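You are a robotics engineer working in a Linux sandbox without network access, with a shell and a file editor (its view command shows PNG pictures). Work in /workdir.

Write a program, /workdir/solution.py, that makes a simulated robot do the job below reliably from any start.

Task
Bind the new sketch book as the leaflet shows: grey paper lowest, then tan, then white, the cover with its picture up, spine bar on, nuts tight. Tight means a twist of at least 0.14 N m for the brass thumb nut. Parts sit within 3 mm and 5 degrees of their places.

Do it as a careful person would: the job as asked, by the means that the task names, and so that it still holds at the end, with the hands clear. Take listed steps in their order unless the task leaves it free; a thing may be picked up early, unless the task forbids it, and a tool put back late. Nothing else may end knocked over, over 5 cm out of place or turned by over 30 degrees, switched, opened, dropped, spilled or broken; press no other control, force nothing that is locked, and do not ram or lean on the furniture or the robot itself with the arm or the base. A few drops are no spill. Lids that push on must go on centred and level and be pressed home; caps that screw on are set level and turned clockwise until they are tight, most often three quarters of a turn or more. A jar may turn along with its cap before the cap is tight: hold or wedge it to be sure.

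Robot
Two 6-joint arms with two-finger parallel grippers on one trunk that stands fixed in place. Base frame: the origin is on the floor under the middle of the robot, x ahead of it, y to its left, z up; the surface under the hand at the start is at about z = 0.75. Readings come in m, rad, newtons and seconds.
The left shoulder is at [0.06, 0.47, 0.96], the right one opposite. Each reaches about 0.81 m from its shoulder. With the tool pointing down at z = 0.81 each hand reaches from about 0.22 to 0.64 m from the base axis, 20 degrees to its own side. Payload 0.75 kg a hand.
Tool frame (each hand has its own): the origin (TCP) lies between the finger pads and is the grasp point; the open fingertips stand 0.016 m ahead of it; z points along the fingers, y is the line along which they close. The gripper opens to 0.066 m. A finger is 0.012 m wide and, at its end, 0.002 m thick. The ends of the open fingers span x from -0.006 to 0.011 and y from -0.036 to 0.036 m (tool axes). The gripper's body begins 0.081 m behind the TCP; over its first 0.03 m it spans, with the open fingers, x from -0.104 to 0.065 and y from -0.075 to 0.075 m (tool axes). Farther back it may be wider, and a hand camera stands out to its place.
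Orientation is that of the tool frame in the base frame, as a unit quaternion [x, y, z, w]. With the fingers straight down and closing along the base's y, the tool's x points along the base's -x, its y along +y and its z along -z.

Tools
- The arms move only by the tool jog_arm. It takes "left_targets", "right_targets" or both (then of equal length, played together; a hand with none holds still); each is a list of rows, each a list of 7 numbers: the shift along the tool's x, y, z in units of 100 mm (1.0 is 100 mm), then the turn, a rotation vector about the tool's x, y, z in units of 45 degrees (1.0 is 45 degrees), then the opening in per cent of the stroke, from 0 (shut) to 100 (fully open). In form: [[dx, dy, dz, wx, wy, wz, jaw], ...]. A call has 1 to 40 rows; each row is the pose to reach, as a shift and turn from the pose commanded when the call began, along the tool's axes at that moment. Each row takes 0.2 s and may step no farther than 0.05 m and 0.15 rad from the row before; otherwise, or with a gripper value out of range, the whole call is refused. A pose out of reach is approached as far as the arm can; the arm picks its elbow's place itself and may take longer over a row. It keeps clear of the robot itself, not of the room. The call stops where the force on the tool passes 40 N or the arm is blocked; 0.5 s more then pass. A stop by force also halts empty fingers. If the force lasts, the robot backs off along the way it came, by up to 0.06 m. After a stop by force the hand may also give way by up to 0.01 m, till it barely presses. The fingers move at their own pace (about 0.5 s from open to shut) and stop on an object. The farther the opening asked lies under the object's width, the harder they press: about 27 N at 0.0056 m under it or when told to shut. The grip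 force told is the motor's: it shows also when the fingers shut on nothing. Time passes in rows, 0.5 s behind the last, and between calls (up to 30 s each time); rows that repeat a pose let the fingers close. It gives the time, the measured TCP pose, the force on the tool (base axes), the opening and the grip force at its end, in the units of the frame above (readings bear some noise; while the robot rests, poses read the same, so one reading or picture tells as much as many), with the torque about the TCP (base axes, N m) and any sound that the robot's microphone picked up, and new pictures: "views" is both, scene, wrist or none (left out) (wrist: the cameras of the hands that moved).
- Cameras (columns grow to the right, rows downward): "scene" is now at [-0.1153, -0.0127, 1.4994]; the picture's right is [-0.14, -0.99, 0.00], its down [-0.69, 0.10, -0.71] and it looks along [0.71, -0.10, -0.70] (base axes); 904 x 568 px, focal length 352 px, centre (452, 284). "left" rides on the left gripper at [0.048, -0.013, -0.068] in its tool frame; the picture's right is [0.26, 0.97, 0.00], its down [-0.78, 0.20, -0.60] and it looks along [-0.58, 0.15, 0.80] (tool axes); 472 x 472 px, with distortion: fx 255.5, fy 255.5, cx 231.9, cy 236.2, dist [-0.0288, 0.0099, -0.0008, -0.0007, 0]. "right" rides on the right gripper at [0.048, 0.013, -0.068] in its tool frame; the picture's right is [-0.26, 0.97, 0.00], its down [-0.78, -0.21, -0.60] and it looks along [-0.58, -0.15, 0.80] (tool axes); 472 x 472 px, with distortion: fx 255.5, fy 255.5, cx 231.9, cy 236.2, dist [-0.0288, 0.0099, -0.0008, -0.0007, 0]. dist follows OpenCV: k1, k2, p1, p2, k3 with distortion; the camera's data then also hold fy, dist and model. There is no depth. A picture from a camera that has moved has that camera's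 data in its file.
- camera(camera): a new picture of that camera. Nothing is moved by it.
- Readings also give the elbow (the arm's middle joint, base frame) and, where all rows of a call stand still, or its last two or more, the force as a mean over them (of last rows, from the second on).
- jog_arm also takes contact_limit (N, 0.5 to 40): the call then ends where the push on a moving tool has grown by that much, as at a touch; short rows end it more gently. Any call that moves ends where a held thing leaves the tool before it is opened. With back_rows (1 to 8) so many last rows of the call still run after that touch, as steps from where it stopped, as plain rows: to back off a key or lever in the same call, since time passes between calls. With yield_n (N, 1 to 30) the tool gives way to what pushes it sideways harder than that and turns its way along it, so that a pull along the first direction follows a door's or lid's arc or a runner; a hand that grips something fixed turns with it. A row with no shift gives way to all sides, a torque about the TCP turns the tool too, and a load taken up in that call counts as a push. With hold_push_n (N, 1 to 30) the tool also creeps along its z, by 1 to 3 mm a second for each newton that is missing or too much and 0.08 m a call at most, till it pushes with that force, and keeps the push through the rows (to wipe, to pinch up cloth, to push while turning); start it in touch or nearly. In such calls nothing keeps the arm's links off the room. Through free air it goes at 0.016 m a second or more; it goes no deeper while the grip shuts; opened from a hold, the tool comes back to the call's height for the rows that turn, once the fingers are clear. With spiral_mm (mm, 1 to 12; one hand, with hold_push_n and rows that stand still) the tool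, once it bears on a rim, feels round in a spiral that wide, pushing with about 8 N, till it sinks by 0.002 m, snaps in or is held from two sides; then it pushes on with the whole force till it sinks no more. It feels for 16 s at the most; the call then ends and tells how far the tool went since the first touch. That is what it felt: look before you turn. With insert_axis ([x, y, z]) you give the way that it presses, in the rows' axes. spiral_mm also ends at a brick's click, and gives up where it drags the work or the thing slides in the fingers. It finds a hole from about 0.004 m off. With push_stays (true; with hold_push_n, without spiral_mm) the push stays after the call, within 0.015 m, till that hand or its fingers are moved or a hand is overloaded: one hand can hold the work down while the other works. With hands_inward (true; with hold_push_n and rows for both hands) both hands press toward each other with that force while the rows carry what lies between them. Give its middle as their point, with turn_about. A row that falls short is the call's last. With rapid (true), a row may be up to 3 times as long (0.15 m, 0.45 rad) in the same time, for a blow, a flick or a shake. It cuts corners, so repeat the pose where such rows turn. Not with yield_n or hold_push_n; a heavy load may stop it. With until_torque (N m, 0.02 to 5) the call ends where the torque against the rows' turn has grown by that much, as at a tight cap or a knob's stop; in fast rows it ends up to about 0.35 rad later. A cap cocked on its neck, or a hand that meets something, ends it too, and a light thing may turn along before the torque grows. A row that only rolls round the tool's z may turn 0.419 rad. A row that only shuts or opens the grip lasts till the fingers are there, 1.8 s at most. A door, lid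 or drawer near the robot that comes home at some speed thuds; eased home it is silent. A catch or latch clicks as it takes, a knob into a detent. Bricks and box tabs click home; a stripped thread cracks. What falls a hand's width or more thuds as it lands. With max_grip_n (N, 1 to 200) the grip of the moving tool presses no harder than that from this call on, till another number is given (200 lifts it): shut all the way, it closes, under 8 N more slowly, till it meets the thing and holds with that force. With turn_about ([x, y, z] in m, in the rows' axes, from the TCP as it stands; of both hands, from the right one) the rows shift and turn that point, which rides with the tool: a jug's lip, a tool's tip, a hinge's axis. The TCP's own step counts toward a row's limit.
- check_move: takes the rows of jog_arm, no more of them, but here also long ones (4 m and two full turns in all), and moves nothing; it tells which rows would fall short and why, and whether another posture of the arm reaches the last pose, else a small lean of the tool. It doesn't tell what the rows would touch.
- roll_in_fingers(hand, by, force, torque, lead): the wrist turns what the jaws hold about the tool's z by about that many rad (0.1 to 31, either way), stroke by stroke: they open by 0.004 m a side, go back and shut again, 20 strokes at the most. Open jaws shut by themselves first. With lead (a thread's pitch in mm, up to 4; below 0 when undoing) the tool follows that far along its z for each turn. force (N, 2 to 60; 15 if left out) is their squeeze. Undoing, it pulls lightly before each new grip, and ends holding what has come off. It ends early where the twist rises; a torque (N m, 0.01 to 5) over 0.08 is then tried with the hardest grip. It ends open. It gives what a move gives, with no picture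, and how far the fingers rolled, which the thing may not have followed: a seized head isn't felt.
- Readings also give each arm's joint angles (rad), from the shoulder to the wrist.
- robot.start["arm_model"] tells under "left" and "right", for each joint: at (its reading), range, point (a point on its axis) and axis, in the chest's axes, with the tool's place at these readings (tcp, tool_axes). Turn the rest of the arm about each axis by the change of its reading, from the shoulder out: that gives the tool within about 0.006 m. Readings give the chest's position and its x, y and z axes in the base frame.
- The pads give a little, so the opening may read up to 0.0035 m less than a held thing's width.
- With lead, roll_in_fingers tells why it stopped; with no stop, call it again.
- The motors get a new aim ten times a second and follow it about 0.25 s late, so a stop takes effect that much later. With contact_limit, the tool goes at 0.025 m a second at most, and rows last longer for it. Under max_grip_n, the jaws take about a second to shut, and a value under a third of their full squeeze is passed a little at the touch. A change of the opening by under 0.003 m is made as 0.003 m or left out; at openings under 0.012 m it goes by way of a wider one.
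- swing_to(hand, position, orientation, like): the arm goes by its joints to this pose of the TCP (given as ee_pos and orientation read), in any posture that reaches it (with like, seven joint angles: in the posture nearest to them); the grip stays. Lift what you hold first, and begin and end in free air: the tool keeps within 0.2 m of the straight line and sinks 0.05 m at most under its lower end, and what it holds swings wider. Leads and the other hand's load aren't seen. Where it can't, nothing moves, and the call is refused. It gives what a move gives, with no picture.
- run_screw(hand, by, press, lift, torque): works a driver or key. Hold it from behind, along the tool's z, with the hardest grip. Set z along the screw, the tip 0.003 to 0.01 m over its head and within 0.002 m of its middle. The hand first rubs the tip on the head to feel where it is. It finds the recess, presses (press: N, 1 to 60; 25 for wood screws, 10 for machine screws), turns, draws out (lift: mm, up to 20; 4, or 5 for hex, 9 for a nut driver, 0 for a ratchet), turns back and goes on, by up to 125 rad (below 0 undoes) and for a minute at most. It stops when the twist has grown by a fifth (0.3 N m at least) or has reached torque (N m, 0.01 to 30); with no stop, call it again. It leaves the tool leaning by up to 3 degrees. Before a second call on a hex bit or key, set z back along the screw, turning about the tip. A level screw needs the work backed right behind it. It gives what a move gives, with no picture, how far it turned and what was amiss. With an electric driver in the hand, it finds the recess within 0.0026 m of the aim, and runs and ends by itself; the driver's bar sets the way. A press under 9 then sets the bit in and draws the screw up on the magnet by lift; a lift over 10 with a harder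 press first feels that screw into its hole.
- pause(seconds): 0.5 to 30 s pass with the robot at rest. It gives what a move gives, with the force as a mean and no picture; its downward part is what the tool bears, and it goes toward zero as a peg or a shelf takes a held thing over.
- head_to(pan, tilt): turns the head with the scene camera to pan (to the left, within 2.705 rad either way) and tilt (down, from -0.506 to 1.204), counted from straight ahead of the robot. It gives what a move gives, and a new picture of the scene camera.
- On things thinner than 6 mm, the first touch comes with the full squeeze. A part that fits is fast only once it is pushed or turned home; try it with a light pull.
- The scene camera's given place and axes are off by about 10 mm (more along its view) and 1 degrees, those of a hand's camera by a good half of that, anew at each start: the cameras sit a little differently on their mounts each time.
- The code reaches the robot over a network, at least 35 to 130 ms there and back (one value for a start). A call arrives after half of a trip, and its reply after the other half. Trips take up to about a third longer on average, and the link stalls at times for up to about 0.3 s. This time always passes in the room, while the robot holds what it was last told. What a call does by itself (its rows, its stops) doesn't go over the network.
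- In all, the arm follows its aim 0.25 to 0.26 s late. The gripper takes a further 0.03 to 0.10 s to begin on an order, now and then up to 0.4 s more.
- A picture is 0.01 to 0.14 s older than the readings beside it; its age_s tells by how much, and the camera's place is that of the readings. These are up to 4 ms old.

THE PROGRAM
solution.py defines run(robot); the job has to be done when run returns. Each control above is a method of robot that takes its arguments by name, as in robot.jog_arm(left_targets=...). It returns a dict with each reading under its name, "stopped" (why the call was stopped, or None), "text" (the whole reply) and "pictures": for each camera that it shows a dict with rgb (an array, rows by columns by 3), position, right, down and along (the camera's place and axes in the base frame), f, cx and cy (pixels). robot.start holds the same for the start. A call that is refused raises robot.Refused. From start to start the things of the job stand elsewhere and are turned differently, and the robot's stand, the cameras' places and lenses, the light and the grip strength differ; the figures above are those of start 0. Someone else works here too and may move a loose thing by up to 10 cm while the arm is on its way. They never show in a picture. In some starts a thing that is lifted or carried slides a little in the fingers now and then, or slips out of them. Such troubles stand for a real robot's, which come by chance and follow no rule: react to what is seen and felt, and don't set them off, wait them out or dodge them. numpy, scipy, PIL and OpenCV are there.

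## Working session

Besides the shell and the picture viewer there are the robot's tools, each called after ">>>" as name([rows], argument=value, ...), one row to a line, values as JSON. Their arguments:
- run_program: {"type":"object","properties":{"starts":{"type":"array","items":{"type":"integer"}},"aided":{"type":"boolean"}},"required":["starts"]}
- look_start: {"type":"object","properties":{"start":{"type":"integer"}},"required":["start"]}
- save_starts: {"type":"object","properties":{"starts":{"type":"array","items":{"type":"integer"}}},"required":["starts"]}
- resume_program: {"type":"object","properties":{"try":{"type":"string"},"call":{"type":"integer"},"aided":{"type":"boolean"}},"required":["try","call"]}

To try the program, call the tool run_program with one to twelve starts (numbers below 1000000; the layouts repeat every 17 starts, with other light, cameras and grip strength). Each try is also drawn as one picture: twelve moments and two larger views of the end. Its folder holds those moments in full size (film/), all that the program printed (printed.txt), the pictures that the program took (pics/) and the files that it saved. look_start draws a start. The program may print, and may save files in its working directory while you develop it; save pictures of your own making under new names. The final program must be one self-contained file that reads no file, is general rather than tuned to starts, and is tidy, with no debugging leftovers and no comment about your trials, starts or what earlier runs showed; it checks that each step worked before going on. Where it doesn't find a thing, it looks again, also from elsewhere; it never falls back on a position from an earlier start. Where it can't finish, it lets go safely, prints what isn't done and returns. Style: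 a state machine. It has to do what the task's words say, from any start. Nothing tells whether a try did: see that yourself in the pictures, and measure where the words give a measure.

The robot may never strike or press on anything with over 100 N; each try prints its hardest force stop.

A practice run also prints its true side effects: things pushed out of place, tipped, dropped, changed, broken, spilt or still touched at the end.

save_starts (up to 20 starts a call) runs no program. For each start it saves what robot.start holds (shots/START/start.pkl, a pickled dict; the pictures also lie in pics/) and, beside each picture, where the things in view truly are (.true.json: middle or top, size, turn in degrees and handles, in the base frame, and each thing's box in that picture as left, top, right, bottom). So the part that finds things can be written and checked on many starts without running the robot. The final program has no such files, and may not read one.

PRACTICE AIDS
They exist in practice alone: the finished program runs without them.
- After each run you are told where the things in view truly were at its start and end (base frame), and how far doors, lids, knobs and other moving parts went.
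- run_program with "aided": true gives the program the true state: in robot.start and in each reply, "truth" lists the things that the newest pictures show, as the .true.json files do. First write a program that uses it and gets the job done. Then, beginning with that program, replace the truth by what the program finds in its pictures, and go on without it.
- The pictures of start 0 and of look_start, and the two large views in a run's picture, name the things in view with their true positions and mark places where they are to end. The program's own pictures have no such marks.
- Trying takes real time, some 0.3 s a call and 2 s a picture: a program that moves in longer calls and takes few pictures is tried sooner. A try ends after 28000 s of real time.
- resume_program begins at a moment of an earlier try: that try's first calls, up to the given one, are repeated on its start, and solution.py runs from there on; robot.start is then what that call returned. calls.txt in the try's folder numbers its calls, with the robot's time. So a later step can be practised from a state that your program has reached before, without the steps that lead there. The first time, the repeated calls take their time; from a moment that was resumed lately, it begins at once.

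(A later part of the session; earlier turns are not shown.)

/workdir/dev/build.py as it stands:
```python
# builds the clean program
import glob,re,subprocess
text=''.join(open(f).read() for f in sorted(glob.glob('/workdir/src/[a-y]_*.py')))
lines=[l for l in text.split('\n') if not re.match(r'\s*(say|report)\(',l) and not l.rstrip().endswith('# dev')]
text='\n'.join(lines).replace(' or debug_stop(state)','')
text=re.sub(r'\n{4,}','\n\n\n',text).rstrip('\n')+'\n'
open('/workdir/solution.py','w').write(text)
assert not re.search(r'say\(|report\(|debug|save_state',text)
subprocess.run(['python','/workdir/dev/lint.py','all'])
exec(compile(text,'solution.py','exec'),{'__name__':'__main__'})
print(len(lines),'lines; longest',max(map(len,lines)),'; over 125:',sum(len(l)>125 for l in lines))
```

```bash
cd /workdir && grep -c "== retake" runs/068_*/log.txt; for d in runs/068_*; do echo "## $d"; grep "seated\|regrip\|retake\|wipe_plate\|SHORT\|STOPPED" $d/log.txt | grep -v "^    fit" | sed 's/^\[[0-9]* [0-9]*s\] //' | tr '\n' ';' | cut -c1-420; echo; done; grep -v "^    fit" runs/068_start113/log.txt | head -8; grep "fit" runs/068_start113/log.txt | head -5
```

```text
runs/068_start105/log.txt:0
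runs/068_start106/log.txt:0
runs/068_start107/log.txt:0
runs/068_start108/log.txt:0
runs/068_start109/log.txt:0
runs/068_start110/log.txt:0
runs/068_start111/log.txt:0
runs/068_start112/log.txt:0
runs/068_start113/log.txt:1
runs/068_start114/log.txt:0
runs/068_start115/log.txt:0
runs/068_start116/log.txt:0
## runs/068_start105
seated [-0.6 -0.7 0.4 | -0.0 0.2 0.0] 0.99;seated [-1.0 -1.6 0.4 | 0.4 -0.1 -1.1] 0.81;seated [-1.0 0.1 0.6 | 0.1 0.1 -1.1] 1.0;seated [-0.9 -1.6 0.0 | 0.1 -0.0 -0.0] 0.9;

## runs/068_start106
seated [-0.5 0.6 0.6 | -0.3 0.2 -0.1] 0.82;seated [-0.8 -1.6 0.6 | 0.4 0.2 -1.2] 0.85;seated [-0.6 0.2 0.9 | 0.1 0.1 -1.2] 0.97;seated [-0.9 -1.5 -0.3 | 0.1 -0.0 -0.2] 0.98;

## runs/068_start107
seated [-0.4 -0.5 0.7 | 0.1 0.2 -0.7] 1.0;seated [-0.8 -2.0 0.4 | 0.4 0.1 -1.2] 0.85;seated [-0.8 -0.0 0.6 | 0.1 0.2 -1.2] 1.0;seated [-0.4 -1.5 -0.0 | 0.1 -0.0 -0.2] 0.97;

## runs/068_start108
seated [-0.6 -0.8 0.4 | 0.0 0.1 -0.3] 0.98;seated [-0.9 -1.5 0.6 | 0.4 0.3 -1.0] 0.84;seated [-0.7 0.3 0.5 | 0.1 0.2 -0.8] 1.0;seated [-0.5 -1.4 -0.0 | 0.1 0.1 0.0] 0.93;

## runs/068_start109
seated [-0.9 -0.8 0.3 | 0.0 0.1 -0.4] 0.91;seated [-1.0 -0.4 0.5 | 0.1 -0.1 -1.3] 0.82;seated [-0.9 -0.2 0.7 | 0.2 0.3 -0.9] 0.99;seated [-0.8 -1.5 0.1 | 0.1 0.1 -0.1] 0.91;

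## runs/068_start110
seated [-1.1 -0.3 2.5 | 0.5 0.3 0.1] 0.89;== wipe_plate;seated [-0.8 -1.0 0.9 | 0.1 0.1 -0.1] 0.88;seated [-0.9 -1.7 0.7 | 0.3 0.1 -1.1] 0.81;seated [-0.8 -0.1 0.9 | 0.1 0.1 -1.2] 0.99;seated [-0.9 -1.6 -0.1 | 0.1 -0.1 -0.1] 0.91;

## runs/068_start111
seated [-0.8 -0.2 3.0 | 0.2 2.1 -1.1] 1.0;== wipe_plate;seated [-0.6 -0.2 0.8 | 0.0 -0.0 -0.4] 0.88;seated [-0.7 -1.9 0.4 | 0.3 0.5 -1.2] 0.82;seated [-0.8 -0.1 0.8 | 0.1 0.1 -1.3] 0.99;seated [-0.8 -1.9 -0.3 | 0.1 0.2 -0.0] 0.87;

## runs/068_start112
seated [-0.8 -0.9 0.6 | 0.1 -0.0 -0.1] 1.0;seated [-1.0 -1.9 0.8 | 0.5 0.0 -1.2] 0.85;seated [-0.9 -0.2 0.6 | 0.1 0.0 -1.2] 0.89;seated [-0.8 -1.6 -0.1 | 0.1 0.0 -0.0] 0.89;

## runs/068_start113
seated [-0.4 -0.9 10.3 | 0.2 8.4 -0.6] 0.97;== retake_plate;== wipe_plate;seated [-0.9 -0.7 0.5 | 0.0 0.1 -0.6] 0.96;seated [-0.9 -0.2 0.5 | 0.1 -0.0 -1.3] 0.75;seated [-1.0 0.0 0.8 | 0.1 -0.0 -1.2] 0.9;seated [-0.9 -1.4 0.4 | 0.1 -0.1 -0.0] 0.89;

## runs/068_start114
seated [-0.5 -0.7 0.6 | 0.1 0.1 -0.5] 0.98;seated [-0.9 -0.2 0.3 | 0.0 -0.1 -1.3] 0.79;seated [-0.9 -0.3 0.4 | 0.1 0.2 -1.1] 0.99;seated [-0.9 -1.3 0.4 | 0.1 0.1 -0.1] 0.94;

## runs/068_start115
seated [-0.4 -1.0 0.8 | 0.1 -0.1 -0.0] 0.98;seated [-0.7 -2.0 0.8 | 0.5 0.3 -1.2] 0.82;seated [-0.8 -0.3 0.9 | 0.2 0.2 -1.2] 0.93;seated [-0.2 -1.6 -0.2 | 0.1 -0.1 -0.2] 0.88;

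## runs/068_start116
seated [-0.8 -0.1 3.0 | 0.1 2.0 -1.2] 1.0;== wipe_plate;seated [-0.6 -0.1 1.0 | 0.0 0.0 -0.1] 0.94;seated [-0.9 -0.5 0.5 | 0.1 -0.1 -1.3] 0.74;seated [-0.8 -0.0 1.0 | 0.2 0.1 -1.3] 0.87;seated [-0.7 -1.5 0.1 | 0.2 0.1 -0.2] 0.88;

[0 0s] == find_board
[6 9s] TROUBLE the board with the jig isn't found
[6 9s] == recover
[6 9s] == find_board
[14 15s] == survey
[26 32s] == study_rack
[32 36s] slot white paper 0.76 [204. -25. -26.] 30
[32 36s] slot white paper 0.79 [130. -22. -26.] 30
    fit 0 v1 s 8 solids share 0.44 n 204 cost 11.2 moved [-34.4 72.4 -30.9 | 0.3 0.2 -0.1]
    fit 1 v2 s 8 solids share 0.66 n 208 cost 8.0 moved [-40.3 69.8 -17.9 | 0.7 1.6 0.2]
    fit 2 v3 l 2 solids share 1.00 n 118 cost 1.9 moved [7.3 -2.6 -4.3 | 0.1 0.3 -0.2]
    fit 3 v4 r 2 solids share 1.00 n 93 cost 3.0 moved [0.5 -3.3 7.4 | -0.0 0.1 0.7]
    fit 4 v5 r 11 solids share 0.78 n 174 cost 2.9 moved [-12.1 -21.8 -23.6 | -0.4 1.0 -0.8]
```

```bash
cd /workdir && for f in runs/0[3-6]*/log.txt; do awk -v f=$f '/seated/{z=$6; if(z+0>6 && $NF+0>0.7){print f, $0}}' $f; done | cut -c1-120 | awk '{c[$1]++; if(c[$1]<=2) print}' | grep -v "runs/06[456]" | head -30; ls -d runs/0[3-6]* | wc -l
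```

```text
runs/031_start2/log.txt [129 169s] seated [-0.4 0.2 11.5 | 0.4 8.9 -1.8] 0.89
runs/031_start2/log.txt [132 172s] seated [-0.7 -0.1 10.9 | 0.4 8.7 -1.7] 0.88
runs/031_start6/log.txt [127 175s] seated [0.6 -0.7 8.9 | -0.2 9.2 -1.8] 0.72
runs/031_start6/log.txt [130 178s] seated [-0.8 -0.3 10.4 | 0.3 8.9 -1.7] 0.75
runs/031_start9/log.txt [120 168s] seated [-0.4 -0.1 10.7 | 0.3 9.1 -1.9] 0.9
runs/031_start9/log.txt [126 174s] seated [-0.0 -0.4 10.2 | 0.1 9.0 -1.7] 0.91
runs/033_start9/log.txt [120 168s] seated [-0.4 -0.1 10.7 | 0.3 9.1 -1.9] 0.89
runs/033_start9/log.txt [139 190s] seated [-0.5 -0.4 10.3 | 0.2 8.6 -1.5] 0.85
runs/050_start51/log.txt [118 173s] seated [0.4 -1.5 10.6 | 0.4 9.2 1.9] 0.88
runs/052_start57/log.txt [137 198s] seated [0.1 -1.7 11.1 | 0.6 8.6 2.3] 0.85
runs/054_start57/log.txt [137 198s] seated [0.2 -1.7 11.1 | 0.6 8.6 2.3] 0.83
runs/068_start113/log.txt [63 77s] seated [-0.4 -0.9 10.3 | 0.2 8.4 -0.6] 0.97
181
```

```bash
cd /workdir && cp -r src src_old9 && python dev/build.py && wc -l solution.py && grep -n "say(\|report(\|debug\|DBG\|pickle\|open(" solution.py | head; awk 'length>120' solution.py | wc -l; sed -n 1,130p solution.py
```

```text
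unused local across measure
unused local along measure
unused local base slopes
unused local share hand_skin
unused local M backward
unused local axis within_reach
unused local points fits
unused local q learn_place
unused local labels spot_nuts
unused local walnut spot_bar
unused local a shows_hole
unused local way resting_nut
unused local y read_rack
unused local grid shows_picture
unused local obstacles choose
unused local middle rake_nut
unused local blocked rake_nut
unused: ['run']
unused attrs: []
2001 lines; longest 120 ; over 125: 0
2000 solution.py
0
"""Binds the sketch book.

The right hand takes the three papers and the cover from the rack and threads them onto the posts, while the left
hand's camera watches. The left hand then puts the spine bar on, and fetches and screws down the three thumb nuts.
All places are measured in the hands' pictures, from the board that the jig stands on.
"""
import functools
import itertools
import math
from collections import Counter
from dataclasses import dataclass, field

import cv2
import numpy as np
from scipy.spatial import ConvexHull
from scipy.spatial.transform import Rotation

# ---------------------------------------------------------------- geometry
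# Poses are 4 x 4 matrices. A twist is [shift, rotation vector].

X, Y, Z = np.eye(3)
DEG = math.pi / 180
inv = np.linalg.inv
norm = np.linalg.norm


def pose(p=(0, 0, 0), R=np.eye(3)):
    T = np.eye(4)
    T[:3, :3], T[:3, 3] = R, p
    return T


def rot(v):
    return Rotation.from_rotvec(np.array(v, float)).as_matrix()


def rotvec(R):
    return Rotation.from_matrix(R[:3, :3]).as_rotvec()


def turned(axis, degrees):
    return pose(R=rot(np.asarray(axis) * degrees * DEG))


def shifted(x=0.0, y=0.0, z=0.0):
    return pose((x, y, z))


def from_twist(v):
    return pose(v[:3], rot(v[3:]))


def to_twist(T):
    return np.r_[T[:3, 3], rotvec(T)]


def apply(T, points):
    return np.asarray(points) @ T[:3, :3].T + T[:3, 3]


def unit(v):
    return v / (norm(v, axis=-1, keepdims=True) + 1e-12)


def upright(R):
    """The rotation nearest to a matrix."""
    U, _, V = np.linalg.svd(R)
    return U @ V


def heading(T):
    """Degrees by which a pose is turned about the vertical."""
    return math.atan2(T[1, 0], T[0, 0]) / DEG


def lean(T):
    """Degrees between a pose's z and the vertical."""
    return math.acos(np.clip(T[2, 2], -1, 1)) / DEG


def level(T, z=None):
    """A pose without its lean."""
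    return shifted(T[0, 3], T[1, 3], T[2, 3] if z is None else z) @ turned(Z, heading(T))


def spread(shift, degrees):
    """Standard deviations of a twist, as the columns of a matrix."""
    sigma = np.r_[np.ones(3) * shift, np.ones(3) * degrees * DEG]
    return np.diag(sigma)[:, sigma > 0]


def adjoint(T):
    """Carries a twist from the frame T into the frame that T is given in."""
    A = np.zeros((6, 6))
    A[:3, :3] = A[3:, 3:] = T[:3, :3]
    A[:3, 3:] = np.cross(T[:3, 3], T[:3, :3].T).T
    return A


# ------------------------------------------------------------------ vision
# Things are found by fitting the edges of their models to a picture.

OPPONENT = np.array([[1 / 3, 1 / 3, 1 / 3], [2.0, -2.0, 0], [0.6, 0.6, -1.2]], np.float32)
SHADING = np.array([45, 8, 8])      # how much of a step in these three may be due to light alone


@dataclass
class Solid:
    """A box, or a cylinder along its z, with round holes along its z."""
    place: np.ndarray
    size: tuple
    colour: tuple
    round: bool = False
    holes: tuple = ()

    def at(self, T):
        return Solid(T @ self.place, self.size, self.colour, self.round, self.holes)

    def hit(self, rays):
        """Depth at which rays from the origin meet the solid, and the face's normal."""
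        R, half = self.place[:3, :3], np.array(self.size) / 2
        eye, d = -self.place[:3, 3] @ R, rays @ R + 1e-12
        a, b = (-half - eye) / d, (half - eye) / d
        enter, leave = np.minimum(a, b), np.maximum(a, b)
        if self.round:
            dd, de = (d[:, :2] ** 2).sum(1), d[:, :2] @ eye[:2]
            square = de ** 2 - dd * (eye[:2] @ eye[:2] - half[0] ** 2)
            root = np.sqrt(np.abs(square)) * np.sign(square)
            enter[:, :2], leave[:, :2] = ((-de - root) / dd)[:, None], ((-de + root) / dd)[:, None]
        depth = enter.max(1)
```

>>> run_program(starts=[117,118,119,120,121,122,123,124,125,126,127,128])

```text
start 117: the program ran to its end; ended at 269 s after 266 calls; force stops 0; side effects: none; picture: runs/069_start117/film.png
truly, at the start (base frame, m): back cover with posts middle [0.425, -0.095, 0.804], turned -90.0 degrees; grey paper block middle [0.415, -0.345, 0.86], turned 161.0 degrees; tan paper block middle [0.415, -0.435, 0.86], turned 139.0 degrees; white paper block middle [0.415, -0.3, 0.86], turned 147.0 degrees; front cover with daisies middle [0.415, -0.388, 0.863], turned 90.0 degrees; spine bar middle [0.415, 0.08, 0.776], turned -90.0 degrees; brass thumb nut middle [0.399, 0.193, 0.769], turned -132.0 degrees; brass thumb nut middle [0.548, 0.192, 0.769], turned -8.0 degrees; brass thumb nut middle [0.271, 0.026, 0.769], turned 164.0 degrees; binding drawing board middle [0.515, -0.13, 0.773], turned -90.0 degrees; leaflet middle [0.672, -0.13, 0.895], turned -90.0 degrees
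truly, at the end (base frame, m): back cover with posts middle [0.425, -0.095, 0.804], turned -90.0 degrees; grey paper block middle [0.342, -0.224, 0.837], turned -97.0 degrees; tan paper block middle [0.415, -0.435, 0.86], turned -166.0 degrees; white paper block middle [0.415, -0.303, 0.861], turned -89.0 degrees; front cover with daisies middle [0.415, -0.388, 0.863], turned 90.0 degrees; spine bar middle [0.415, 0.08, 0.776], turned -90.0 degrees; brass thumb nut middle [0.399, 0.193, 0.769], turned -132.0 degrees; brass thumb nut middle [0.548, 0.192, 0.769], turned -8.0 degrees; brass thumb nut middle [0.271, 0.026, 0.769], turned 164.0 degrees; binding drawing board middle [0.515, -0.13, 0.773], turned -90.0 degrees; leaflet middle [0.672, -0.13, 0.895], turned -90.0 degrees
carry_plate: the right arm was stopped: stopped in row 9 (right hand): the held thing left the tool; the commanded pose is now the measured one
check_part: the grey paper doesn't lie in its place
check_part: the grey paper doesn't lie in its place
check_part: the grey paper doesn't lie in its place
check_part: the grey paper doesn't lie in its place
check_part: the grey paper doesn't lie in its place
check_part: the grey paper doesn't lie in its place
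check_part: the grey paper doesn't lie in its place
check_part: the grey paper doesn't lie in its place
check_part: the grey paper doesn't lie in its place
check_part: the grey paper doesn't lie in its place
check_part: the grey paper doesn't lie in its place
check_part: the grey paper doesn't lie in its place
check_part: the grey paper doesn't lie in its place
check_part: the grey paper doesn't lie in its place
check_part: the grey paper doesn't lie in its place
check_part: the grey paper doesn't lie in its place
check_part: the grey paper doesn't lie in its place
check_part: the grey paper doesn't lie in its place
check_part: the grey paper doesn't lie in its place
check_part: the grey paper doesn't lie in its place
check_part: the grey paper doesn't lie in its place
check_part: the grey paper doesn't lie in its place
check_part: the grey paper doesn't lie in its place
check_part: the grey paper doesn't lie in its place
check_part: the grey paper doesn't lie in its place
Not done: the grey paper isn't on, the tan paper isn't on, the white paper isn't on, the front cover isn't on, the spine bar isn't on, 3 of the nuts aren't tight.

start 118: the program ran to its end; ended at 810 s after 562 calls; force stops 0; side effects: none; picture: runs/069_start118/film.png
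truly, at the start (base frame, m): back cover with posts middle [0.425, 0.005, 0.804], turned -90.0 degrees; grey paper block middle [0.415, -0.245, 0.86], turned 162.0 degrees; tan paper block middle [0.415, -0.335, 0.86], turned 139.0 degrees; white paper block middle [0.415, -0.2, 0.86], turned 147.0 degrees; front cover with daisies middle [0.415, -0.288, 0.863], turned 90.0 degrees; spine bar middle [0.415, 0.18, 0.776], turned -90.0 degrees; brass thumb nut middle [0.386, 0.263, 0.769], turned 30.0 degrees; brass thumb nut middle [0.544, 0.106, 0.769], turned 160.0 degrees; brass thumb nut middle [0.322, 0.269, 0.769], turned 11.0 degrees; binding drawing board middle [0.515, -0.03, 0.773], turned -90.0 degrees; leaflet middle [0.672, -0.03, 0.895], turned -90.0 degrees
truly, at the end (base frame, m): back cover with posts middle [0.425, 0.006, 0.804], turned -90.0 degrees; grey paper block middle [0.425, 0.008, 0.792], turned -91.0 degrees; tan paper block middle [0.425, 0.008, 0.797], turned -91.0 degrees; white paper block middle [0.424, 0.008, 0.802], turned -91.0 degrees; front cover with daisies middle [0.425, 0.006, 0.806], turned -91.0 degrees; spine bar middle [0.426, 0.087, 0.811], turned -90.0 degrees; brass thumb nut middle [0.473, 0.087, 0.821], turned -21.0 degrees; brass thumb nut middle [0.426, 0.087, 0.821], turned -179.0 degrees; brass thumb nut middle [0.379, 0.087, 0.821], turned -39.0 degrees; daisy card set middle [0.54, -0.707, 0.759], turned -93.0 degrees; red paint tin middle [0.64, -0.707, 0.76], turned -87.0 degrees; binding drawing board middle [0.515, -0.029, 0.773], turned -90.0 degrees
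wipe_plate: the grey paper had to be wiped into its place
The sketch book is bound.

start 119: the program ran to its end; ended at 799 s after 585 calls; force stops 0; side effects: none; picture: runs/069_start119/film.png
truly, at the start (base frame, m): back cover with posts middle [0.475, -0.045, 0.804], turned -90.0 degrees; grey paper block middle [0.465, -0.295, 0.86], turned 161.0 degrees; tan paper block middle [0.465, -0.385, 0.86], turned 139.0 degrees; white paper block middle [0.465, -0.25, 0.86], turned 147.0 degrees; front cover with daisies middle [0.465, -0.338, 0.863], turned 90.0 degrees; spine bar middle [0.465, 0.13, 0.776], turned -90.0 degrees; brass thumb nut middle [0.543, 0.226, 0.769], turned 48.0 degrees; brass thumb nut middle [0.502, 0.076, 0.769], turned -131.0 degrees; brass thumb nut middle [0.317, 0.269, 0.769], turned 124.0 degrees; binding drawing board middle [0.565, -0.08, 0.773], turned -90.0 degrees; leaflet middle [0.722, -0.08, 0.895], turned -90.0 degrees
truly, at the end (base frame, m): back cover with posts middle [0.474, -0.042, 0.804], turned -90.0 degrees; grey paper block middle [0.474, -0.041, 0.792], turned -90.0 degrees; tan paper block middle [0.473, -0.04, 0.797], turned -91.0 degrees; white paper block middle [0.473, -0.04, 0.802], turned -91.0 degrees; front cover with daisies middle [0.475, -0.042, 0.806], turned -90.0 degrees; spine bar middle [0.475, 0.039, 0.811], turned -90.0 degrees; brass thumb nut middle [0.428, 0.039, 0.821], turned 54.0 degrees; brass thumb nut middle [0.522, 0.038, 0.821], turned -80.0 degrees; brass thumb nut middle [0.475, 0.039, 0.821], turned 152.0 degrees; binding drawing board middle [0.564, -0.078, 0.773], turned -90.0 degrees
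wipe_plate: the grey paper had to be wiped into its place
study_nut: a nut isn't where it was seen
The sketch book is bound.

start 120: the program ran to its end; ended at 803 s after 587 calls; force stops 0; side effects: none; picture: runs/069_start120/film.png
truly, at the start (base frame, m): back cover with posts middle [0.425, -0.045, 0.804], turned -90.0 degrees; grey paper block middle [0.415, -0.295, 0.86], turned 161.0 degrees; tan paper block middle [0.415, -0.385, 0.86], turned 140.0 degrees; white paper block middle [0.415, -0.25, 0.86], turned 147.0 degrees; front cover with daisies middle [0.415, -0.338, 0.863], turned 90.0 degrees; spine bar middle [0.415, 0.13, 0.776], turned -90.0 degrees; brass thumb nut middle [0.387, 0.229, 0.769], turned -152.0 degrees; brass thumb nut middle [0.283, 0.224, 0.769], turned 30.0 degrees; brass thumb nut middle [0.513, 0.096, 0.769], turned -126.0 degrees; binding drawing board middle [0.515, -0.08, 0.773], turned -90.0 degrees; leaflet middle [0.672, -0.08, 0.895], turned -90.0 degrees
truly, at the end (base frame, m): grey paper block middle [0.425, -0.042, 0.792], turned -91.0 degrees; tan paper block middle [0.427, -0.042, 0.797], turned -90.0 degrees; white paper block middle [0.423, -0.042, 0.802], turned -91.0 degrees; front cover with daisies middle [0.425, -0.044, 0.806], turned -91.0 degrees; spine bar middle [0.426, 0.038, 0.811], turned -91.0 degrees; brass thumb nut middle [0.473, 0.036, 0.821], turned 140.0 degrees; brass thumb nut middle [0.379, 0.037, 0.821], turned 60.0 degrees; brass thumb nut middle [0.426, 0.037, 0.821], turned -133.0 degrees; binding drawing board middle [0.515, -0.079, 0.773], turned -90.0 degrees; daisy card set middle [0.54, -0.757, 0.759], turned -93.0 degrees; red paint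 tin middle [0.64, -0.757, 0.76], turned -87.0 degrees
wipe_plate: the grey paper had to be wiped into its place
study_nut: a nut isn't where it was seen
The sketch book is bound.

start 121: the program ran to its end; ended at 990 s after 668 calls; force stops 0; side effects: none; picture: runs/069_start121/film.png
truly, at the start (base frame, m): back cover with posts middle [0.525, 0.005, 0.804], turned -90.0 degrees; grey paper block middle [0.515, -0.245, 0.86], turned 165.0 degrees; tan paper block middle [0.515, -0.335, 0.86], turned 140.0 degrees; white paper block middle [0.515, -0.2, 0.86], turned 149.0 degrees; front cover with daisies middle [0.515, -0.288, 0.863], turned 90.0 degrees; spine bar middle [0.515, 0.18, 0.776], turned -90.0 degrees; brass thumb nut middle [0.56, 0.351, 0.756], turned 87.0 degrees; brass thumb nut middle [0.664, 0.227, 0.769], turned 48.0 degrees; brass thumb nut middle [0.408, 0.152, 0.769], turned 110.0 degrees; daisy card set middle [0.64, -0.707, 0.759], turned -93.0 degrees; binding drawing board middle [0.615, -0.03, 0.773], turned -90.0 degrees
truly, at the end (base frame, m): back cover with posts middle [0.526, 0.005, 0.804], turned -91.0 degrees; grey paper block middle [0.527, 0.007, 0.792], turned -91.0 degrees; tan paper block middle [0.528, 0.007, 0.797], turned -90.0 degrees; white paper block middle [0.528, 0.007, 0.802], turned -90.0 degrees; front cover with daisies middle [0.528, 0.005, 0.806], turned -90.0 degrees; spine bar middle [0.527, 0.086, 0.811], turned -91.0 degrees; brass thumb nut middle [0.527, 0.086, 0.821], turned 155.0 degrees; brass thumb nut middle [0.48, 0.087, 0.821], turned -70.0 degrees; brass thumb nut middle [0.574, 0.085, 0.821], turned 70.0 degrees; daisy card set middle [0.64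, -0.707, 0.759], turned -93.0 degrees; binding drawing board middle [0.616, -0.03, 0.773], turned -90.0 degrees; red paint tin middle [0.74, -0.707, 0.76], turned -87.0 degrees
study_nut: a nut isn't where it was seen
carry_nut: the left arm was stopped: stopped in row 7 (left hand): the held thing left the tool; the commanded pose is now the measured one
The sketch book is bound.

start 122: the program ran to its end; ended at 350 s after 336 calls; force stops 0; side effects: none; picture: runs/069_start122/film.png
truly, at the start (base frame, m): back cover with posts middle [0.475, 0.055, 0.804], turned -90.0 degrees; grey paper block middle [0.465, -0.195, 0.86], turned 164.0 degrees; tan paper block middle [0.465, -0.285, 0.86], turned 144.0 degrees; white paper block middle [0.465, -0.15, 0.86], turned 151.0 degrees; front cover with daisies middle [0.465, -0.238, 0.863], turned 90.0 degrees; spine bar middle [0.465, 0.23, 0.776], turned -90.0 degrees; brass thumb nut middle [0.35, 0.334, 0.769], turned -21.0 degrees; brass thumb nut middle [0.342, 0.218, 0.769], turned -161.0 degrees; brass thumb nut middle [0.311, 0.311, 0.769], turned -99.0 degrees; binding drawing board middle [0.565, 0.02, 0.773], turned -90.0 degrees; leaflet middle [0.722, 0.02, 0.895], turned -90.0 degrees
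truly, at the end (base frame, m): back cover with posts middle [0.475, 0.056, 0.804], turned -90.0 degrees; grey paper block middle [0.474, 0.057, 0.792], turned -90.0 degrees; tan paper block middle [0.476, 0.058, 0.797], turned -89.0 degrees; white paper block middle [0.473, 0.058, 0.802], turned -90.0 degrees; front cover with daisies middle [0.384, -0.067, 0.792], turned -72.0 degrees; spine bar middle [0.465, 0.23, 0.776], turned -90.0 degrees; brass thumb nut middle [0.35, 0.334, 0.769], turned -21.0 degrees; brass thumb nut middle [0.342, 0.218, 0.769], turned -161.0 degrees; brass thumb nut middle [0.311, 0.311, 0.769], turned -99.0 degrees; binding drawing board middle [0.565, 0.02, 0.773], turned -90.0 degrees; leaflet middle [0.722, 0.02, 0.895], turned -90.0 degrees
carry_plate: the right arm was stopped: stopped in row 10 (right hand): the held thing left the tool; the commanded pose is now the measured one
check_part: the front cover doesn't lie in its place
check_part: the front cover doesn't lie in its place
check_part: the front cover doesn't lie in its place
check_part: the front cover doesn't lie in its place
check_part: the front cover doesn't lie in its place
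check_part: the front cover doesn't lie in its place
check_part: the front cover doesn't lie in its place
check_part: the front cover doesn't lie in its place
check_part: the front cover doesn't lie in its place
check_part: the front cover doesn't lie in its place
check_part: the front cover doesn't lie in its place
check_part: the front cover doesn't lie in its place
check_part: the front cover doesn't lie in its place
check_part: the front cover doesn't lie in its place
check_part: the front cover doesn't lie in its place
check_part: the front cover doesn't lie in its place
check_part: the front cover doesn't lie in its place
check_part: the front cover doesn't lie in its place
check_part: the front cover doesn't lie in its place
check_part: the front cover doesn't lie in its place
check_part: the front cover doesn't lie in its place
check_part: the front cover doesn't lie in its place
check_part: the front cover doesn't lie in its place
check_part: the front cover doesn't lie in its place
check_part: the front cover doesn't lie in its place
Not done: the front cover isn't on, the spine bar isn't on, 3 of the nuts aren't tight.

start 123: the program ran to its end; ended at 938 s after 646 calls; force stops 0; side effects: none; picture: runs/069_start123/film.png
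truly, at the start (base frame, m): back cover with posts middle [0.475, 0.005, 0.804], turned -90.0 degrees; grey paper block middle [0.465, -0.245, 0.86], turned -122.0 degrees; tan paper block middle [0.465, -0.335, 0.86], turned -113.0 degrees; white paper block middle [0.465, -0.2, 0.86], turned -116.0 degrees; front cover with daisies middle [0.465, -0.288, 0.863], turned 90.0 degrees; spine bar middle [0.465, 0.18, 0.776], turned -90.0 degrees; brass thumb nut middle [0.296, 0.127, 0.759], turned -132.0 degrees; brass thumb nut middle [0.552, 0.381, 0.756], turned -78.0 degrees; brass thumb nut middle [0.459, 0.352, 0.756], turned 2.0 degrees; binding drawing board middle [0.565, -0.03, 0.773], turned -90.0 degrees
truly, at the end (base frame, m): back cover with posts middle [0.473, 0.009, 0.804], turned -91.0 degrees; grey paper block middle [0.474, 0.01, 0.792], turned -90.0 degrees; tan paper block middle [0.473, 0.01, 0.797], turned -91.0 degrees; white paper block middle [0.473, 0.01, 0.802], turned -90.0 degrees; front cover with daisies middle [0.473, 0.008, 0.806], turned -90.0 degrees; spine bar middle [0.473, 0.089, 0.811], turned -91.0 degrees; brass thumb nut middle [0.521, 0.089, 0.821], turned 116.0 degrees; brass thumb nut middle [0.474, 0.09, 0.821], turned -160.0 degrees; brass thumb nut middle [0.427, 0.09, 0.821], turned 92.0 degrees; daisy card set middle [0.59, -0.707, 0.759], turned -93.0 degrees; red paint tin middle [0.69, -0.707, 0.76], turned -87.0 degrees; binding drawing board middle [0.563, -0.027, 0.773], turned -90.0 degrees
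wipe_plate: the grey paper had to be wiped into its place
The sketch book is bound.

start 124: the program ran to its end; ended at 801 s after 583 calls; force stops 0; side effects: none; picture: runs/069_start124/film.png
truly, at the start (base frame, m): back cover with posts middle [0.475, 0.055, 0.804], turned -90.0 degrees; grey paper block middle [0.465, -0.195, 0.86], turned 166.0 degrees; tan paper block middle [0.465, -0.285, 0.86], turned 138.0 degrees; white paper block middle [0.465, -0.15, 0.86], turned 147.0 degrees; front cover with daisies middle [0.465, -0.238, 0.863], turned 90.0 degrees; spine bar middle [0.465, 0.23, 0.776], turned -90.0 degrees; brass thumb nut middle [0.463, 0.436, 0.756], turned -9.0 degrees; brass thumb nut middle [0.321, 0.406, 0.756], turned -98.0 degrees; brass thumb nut middle [0.635, 0.312, 0.769], turned 170.0 degrees; daisy card set middle [0.59, -0.657, 0.759], turned -93.0 degrees; red paint tin middle [0.69, -0.657, 0.76], turned -87.0 degrees
truly, at the end (base frame, m): back cover with posts middle [0.473, 0.057, 0.804], turned -90.0 degrees; grey paper block middle [0.473, 0.059, 0.792], turned -90.0 degrees; tan paper block middle [0.473, 0.06, 0.797], turned -90.0 degrees; white paper block middle [0.473, 0.06, 0.802], turned -90.0 degrees; front cover with daisies middle [0.473, 0.057, 0.806], turned -90.0 degrees; spine bar middle [0.473, 0.139, 0.811], turned -90.0 degrees; brass thumb nut middle [0.52, 0.138, 0.821], turned -103.0 degrees; brass thumb nut middle [0.426, 0.138, 0.821], turned 146.0 degrees; brass thumb nut middle [0.473, 0.138, 0.821], turned 133.0 degrees; daisy card set middle [0.59, -0.657, 0.759], turned -93.0 degrees; red paint tin middle [0.69, -0.657, 0.76], turned -87.0 degrees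; binding drawing board middle [0.564, 0.022, 0.773], turned -90.0 degrees
study_nut: a nut isn't where it was seen
The sketch book is bound.

start 125: the program ran to its end; ended at 319 s after 297 calls; force stops 0; side effects: none; picture: runs/069_start125/film.png
truly, at the start (base frame, m): back cover with posts middle [0.425, -0.095, 0.804], turned -90.0 degrees; grey paper block middle [0.415, -0.345, 0.86], turned 167.0 degrees; tan paper block middle [0.415, -0.435, 0.86], turned 143.0 degrees; white paper block middle [0.415, -0.3, 0.86], turned 152.0 degrees; front cover with daisies middle [0.415, -0.388, 0.863], turned 90.0 degrees; spine bar middle [0.415, 0.08, 0.776], turned -90.0 degrees; brass thumb nut middle [0.299, 0.025, 0.769], turned -146.0 degrees; brass thumb nut middle [0.373, 0.123, 0.769], turned 121.0 degrees; brass thumb nut middle [0.422, 0.293, 0.756], turned 125.0 degrees; binding drawing board middle [0.515, -0.13, 0.773], turned -90.0 degrees; leaflet middle [0.672, -0.13, 0.895], turned -90.0 degrees
truly, at the end (base frame, m): back cover with posts middle [0.424, -0.094, 0.804], turned -90.0 degrees; grey paper block middle [0.423, -0.093, 0.792], turned -90.0 degrees; tan paper block middle [0.422, -0.092, 0.797], turned -91.0 degrees; white paper block middle [0.335, -0.277, 0.783], turned -116.0 degrees; front cover with daisies middle [0.415, -0.39, 0.862], turned -180.0 degrees; spine bar middle [0.415, 0.08, 0.776], turned -90.0 degrees; brass thumb nut middle [0.299, 0.025, 0.769], turned -146.0 degrees; brass thumb nut middle [0.373, 0.123, 0.769], turned 121.0 degrees; brass thumb nut middle [0.422, 0.293, 0.756], turned 125.0 degrees; binding drawing board middle [0.515, -0.13, 0.773], turned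 -90.0 degrees; leaflet middle [0.672, -0.13, 0.895], turned -90.0 degrees
carry_plate: the right arm was stopped: stopped in row 6 (right hand): the held thing left the tool; the commanded pose is now the measured one
check_part: the white paper doesn't lie in its place
check_part: the white paper doesn't lie in its place
check_part: the white paper doesn't lie in its place
check_part: the white paper doesn't lie in its place
check_part: the white paper doesn't lie in its place
check_part: the white paper doesn't lie in its place
check_part: the white paper doesn't lie in its place
check_part: the white paper doesn't lie in its place
check_part: the white paper doesn't lie in its place
check_part: the white paper doesn't lie in its place
check_part: the white paper doesn't lie in its place
check_part: the white paper doesn't lie in its place
check_part: the white paper doesn't lie in its place
check_part: the white paper doesn't lie in its place
check_part: the white paper doesn't lie in its place
check_part: the white paper doesn't lie in its place
check_part: the white paper doesn't lie in its place
check_part: the white paper doesn't lie in its place
check_part: the white paper doesn't lie in its place
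check_part: the white paper doesn't lie in its place
check_part: the white paper doesn't lie in its place
check_part: the white paper doesn't lie in its place
check_part: the white paper doesn't lie in its place
check_part: the white paper doesn't lie in its place
check_part: the white paper doesn't lie in its place
Not done: the white paper isn't on, the front cover isn't on, the spine bar isn't on, 3 of the nuts aren't tight.

start 126: the program ran to its end; ended at 848 s after 635 calls; force stops 0; side effects: none; picture: runs/069_start126/film.png
truly, at the start (base frame, m): back cover with posts middle [0.475, 0.055, 0.804], turned -90.0 degrees; grey paper block middle [0.465, -0.195, 0.86], turned 164.0 degrees; tan paper block middle [0.465, -0.285, 0.86], turned 144.0 degrees; white paper block middle [0.465, -0.15, 0.86], turned 151.0 degrees; front cover with daisies middle [0.465, -0.238, 0.863], turned 90.0 degrees; spine bar middle [0.465, 0.23, 0.776], turned -90.0 degrees; brass thumb nut middle [0.334, 0.353, 0.769], turned -82.0 degrees; brass thumb nut middle [0.355, 0.175, 0.769], turned -92.0 degrees; brass thumb nut middle [0.34, 0.287, 0.769], turned 83.0 degrees; daisy card set middle [0.59, -0.657, 0.759], turned -93.0 degrees; binding drawing board middle [0.565, 0.02, 0.773], turned -90.0 degrees; red paint tin middle [0.69, -0.657, 0.76], turned -87.0 degrees; leaflet middle [0.722, 0.02, 0.895], turned -90.0 degrees
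truly, at the end (base frame, m): back cover with posts middle [0.474, 0.057, 0.804], turned -90.0 degrees; grey paper block middle [0.474, 0.059, 0.792], turned -90.0 degrees; tan paper block middle [0.474, 0.059, 0.797], turned -91.0 degrees; white paper block middle [0.473, 0.059, 0.802], turned -90.0 degrees; front cover with daisies middle [0.473, 0.057, 0.806], turned -91.0 degrees; spine bar middle [0.474, 0.138, 0.811], turned -90.0 degrees; brass thumb nut middle [0.428, 0.138, 0.821], turned -163.0 degrees; brass thumb nut middle [0.475, 0.138, 0.821], turned 176.0 degrees; brass thumb nut middle [0.522, 0.138, 0.821], turned 29.0 degrees; daisy card set middle [0.59, -0.657, 0.759], turned -93.0 degrees; red paint tin middle [0.69, -0.657, 0.76], turned -87.0 degrees; binding drawing board middle [0.565, 0.021, 0.773], turned -90.0 degrees
wipe_plate: the grey paper had to be wiped into its place
The sketch book is bound.

start 127: the program ran to its end; ended at 1032 s after 776 calls; force stops 1, the hardest at 40 N; side effects: none; picture: runs/069_start127/film.png
truly, at the start (base frame, m): back cover with posts middle [0.475, 0.005, 0.804], turned -90.0 degrees; grey paper block middle [0.465, -0.245, 0.86], turned 162.0 degrees; tan paper block middle [0.465, -0.335, 0.86], turned 140.0 degrees; white paper block middle [0.465, -0.2, 0.86], turned 148.0 degrees; front cover with daisies middle [0.465, -0.288, 0.863], turned 90.0 degrees; spine bar middle [0.465, 0.18, 0.776], turned -90.0 degrees; brass thumb nut middle [0.416, 0.314, 0.769], turned 146.0 degrees; brass thumb nut middle [0.334, 0.082, 0.769], turned 30.0 degrees; brass thumb nut middle [0.581, 0.276, 0.769], turned 149.0 degrees; binding drawing board middle [0.565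, -0.03, 0.773], turned -90.0 degrees; leaflet middle [0.722, -0.03, 0.895], turned -90.0 degrees
truly, at the end (base frame, m): grey paper block middle [0.471, -0.035, 0.792], turned -87.0 degrees; tan paper block middle [0.471, -0.034, 0.797], turned -87.0 degrees; white paper block middle [0.473, -0.033, 0.802], turned -86.0 degrees; front cover with daisies middle [0.471, -0.037, 0.806], turned -87.0 degrees; spine bar middle [0.468, 0.045, 0.811], turned -86.0 degrees; brass thumb nut middle [0.514, 0.048, 0.821], turned 87.0 degrees; brass thumb nut middle [0.468, 0.045, 0.821], turned -33.0 degrees; brass thumb nut middle [0.421, 0.042, 0.821], turned 46.0 degrees; binding drawing board middle [0.566, -0.064, 0.773], turned -86.0 degrees; daisy card set middle [0.59, -0.707, 0.759], turned -93.0 degrees
retake_plate: the right arm was stopped: stopped in row 3 (right hand): the force on the tool passed its limit at 40 N (the readings are from after the stop); the commanded pose is now the measured one
take_plate: the tan paper isn't between the fingers
thread_part: the front cover has slid in the fingers, or the board has moved
tighten_nut: the nut on the post isn't between the fingers
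The sketch book is bound.

start 128: the program ran to its end; ended at 870 s after 608 calls; force stops 0; side effects: none; picture: runs/069_start128/film.png
truly, at the start (base frame, m): back cover with posts middle [0.425, -0.045, 0.804], turned -90.0 degrees; grey paper block middle [0.415, -0.295, 0.86], turned 163.0 degrees; tan paper block middle [0.415, -0.385, 0.86], turned 139.0 degrees; white paper block middle [0.415, -0.25, 0.86], turned 147.0 degrees; front cover with daisies middle [0.415, -0.338, 0.863], turned 90.0 degrees; spine bar middle [0.415, 0.13, 0.776], turned -90.0 degrees; brass thumb nut middle [0.519, 0.258, 0.769], turned 148.0 degrees; brass thumb nut middle [0.529, 0.031, 0.769], turned -48.0 degrees; brass thumb nut middle [0.335, 0.058, 0.769], turned 4.0 degrees; binding drawing board middle [0.515, -0.08, 0.773], turned -90.0 degrees; leaflet middle [0.672, -0.08, 0.895], turned -90.0 degrees
truly, at the end (base frame, m): back cover with posts middle [0.424, -0.045, 0.804], turned -90.0 degrees; grey paper block middle [0.424, -0.043, 0.792], turned -90.0 degrees; tan paper block middle [0.425, -0.043, 0.797], turned -90.0 degrees; white paper block middle [0.424, -0.043, 0.802], turned -90.0 degrees; front cover with daisies middle [0.425, -0.045, 0.806], turned -89.0 degrees; spine bar middle [0.424, 0.036, 0.811], turned -90.0 degrees; brass thumb nut middle [0.424, 0.036, 0.821], turned 101.0 degrees; brass thumb nut middle [0.377, 0.036, 0.821], turned 45.0 degrees; brass thumb nut middle [0.471, 0.036, 0.821], turned 15.0 degrees; binding drawing board middle [0.515, -0.08, 0.773], turned -90.0 degrees; daisy card set middle [0.54, -0.757, 0.759], turned -93.0 degrees; red paint tin middle [0.64, -0.757, 0.76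], turned -87.0 degrees
The sketch book is bound.
```

```bash
cd /workdir && ls runs/069_start117 runs/069_start117/film && ls runs/069_start117/pics | head -30 && grep -l "held thing left" runs/*/printed.txt | while read f; do echo "$f: $(grep 'held thing left' $f | cut -c1-75 | tr '\n' '|')"; done
```

```text
runs/069_start117:
calls.txt
film
film.png
pics
printed.txt
solution.py

runs/069_start117/film:
00_0s.png
01_10s.png
02_39s.png
03_57s.png
04_74s.png
05_91s.png
06_115s.png
07_138s.png
08_163s.png
09_192s.png
10_241s.png
11_269s.png
000_left.json
000_left.png
000_right.json
000_right.png
000_scene.json
000_scene.png
006_scene.json
006_scene.png
007_scene.json
007_scene.png
008_left.json
008_left.png
009_right.json
009_right.png
011_right.json
011_right.png
014_right.json
014_right.png
016_right.json
016_right.png
019_left.json
019_left.png
021_left.json
021_left.png
023_left.json
023_left.png
026_right.json
026_right.png
031_right.json
031_right.png
runs/028_start13/printed.txt: right_nut: the left arm was stopped: stopped in row 2 (left hand): the held|right_nut: the left arm was stopped: stopped in row 4 (left hand): the held|right_nut: the left arm was stopped: stopped in row 5 (left hand): the held|
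runs/028_start2/printed.txt: carry_plate: the right arm was stopped: stopped in row 9 (right hand): the |
runs/042_start22/printed.txt: carry_nut: the left arm was stopped: stopped in row 5 (left hand): the held|
runs/042_start25/printed.txt: carry_nut: the left arm was stopped: stopped in row 5 (left hand): the held|carry_nut: the left arm was stopped: stopped in row 6 (left hand): the held|carry_nut: the left arm was stopped: stopped in row 5 (left hand): the held|
runs/043_start29/printed.txt: carry_nut: the left arm was stopped: stopped in row 5 (left hand): the held|
runs/043_start32/printed.txt: carry_nut: the left arm was stopped: stopped in row 6 (left hand): the held|
runs/043_start33/printed.txt: take_plate: the right arm was stopped: stopped in row 4 (right hand): the h|give_up: the right arm was stopped: stopped in row 27 (right hand): the hel|
runs/045_start11/printed.txt: carry_plate: the right arm was stopped: stopped in row 12 (right hand): the|
runs/047_start44/printed.txt: carry_nut: the left arm was stopped: stopped in row 6 (left hand): the held|
runs/047_start46/printed.txt: carry_nut: the left arm was stopped: stopped in row 7 (left hand): the held|right_nut: the left arm was stopped: stopped in row 4 (left hand): the held|
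runs/050_start51/printed.txt: carry_nut: the left arm was stopped: stopped in row 6 (left hand): the held|right_nut: the left arm was stopped: stopped in row 5 (left hand): the held|
runs/050_start53/printed.txt: carry_nut: the left arm was stopped: stopped in row 5 (left hand): the held|
runs/051_start53/printed.txt: carry_nut: the left arm was stopped: stopped in row 6 (left hand): the held|
runs/052_start63/printed.txt: regrip_plate: the right arm was stopped: stopped in row 19 (right hand): th|
runs/057_start70/printed.txt: right_nut: the left arm was stopped: stopped in row 7 (left hand): the held|
runs/058_start82/printed.txt: carry_plate: the right arm was stopped: stopped in row 10 (right hand): the|
runs/058_start83/printed.txt: take_plate: the right arm was stopped: stopped in row 7 (right hand): the h|
runs/058_start85/printed.txt: carry_nut: the left arm was stopped: stopped in row 6 (left hand): the held|
runs/058_start87/printed.txt: right_nut: the left arm was stopped: stopped in row 3 (left hand): the held|
runs/064_start96/printed.txt: carry_nut: the left arm was stopped: stopped in row 5 (left hand): the held|
runs/069_start117/printed.txt: carry_plate: the right arm was stopped: stopped in row 9 (right hand): the |
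runs/069_start121/printed.txt: carry_nut: the left arm was stopped: stopped in row 7 (left hand): the held|
runs/069_start122/printed.txt: carry_plate: the right arm was stopped: stopped in row 10 (right hand): the|
runs/069_start125/printed.txt: carry_plate: the right arm was stopped: stopped in row 6 (right hand): the |
```

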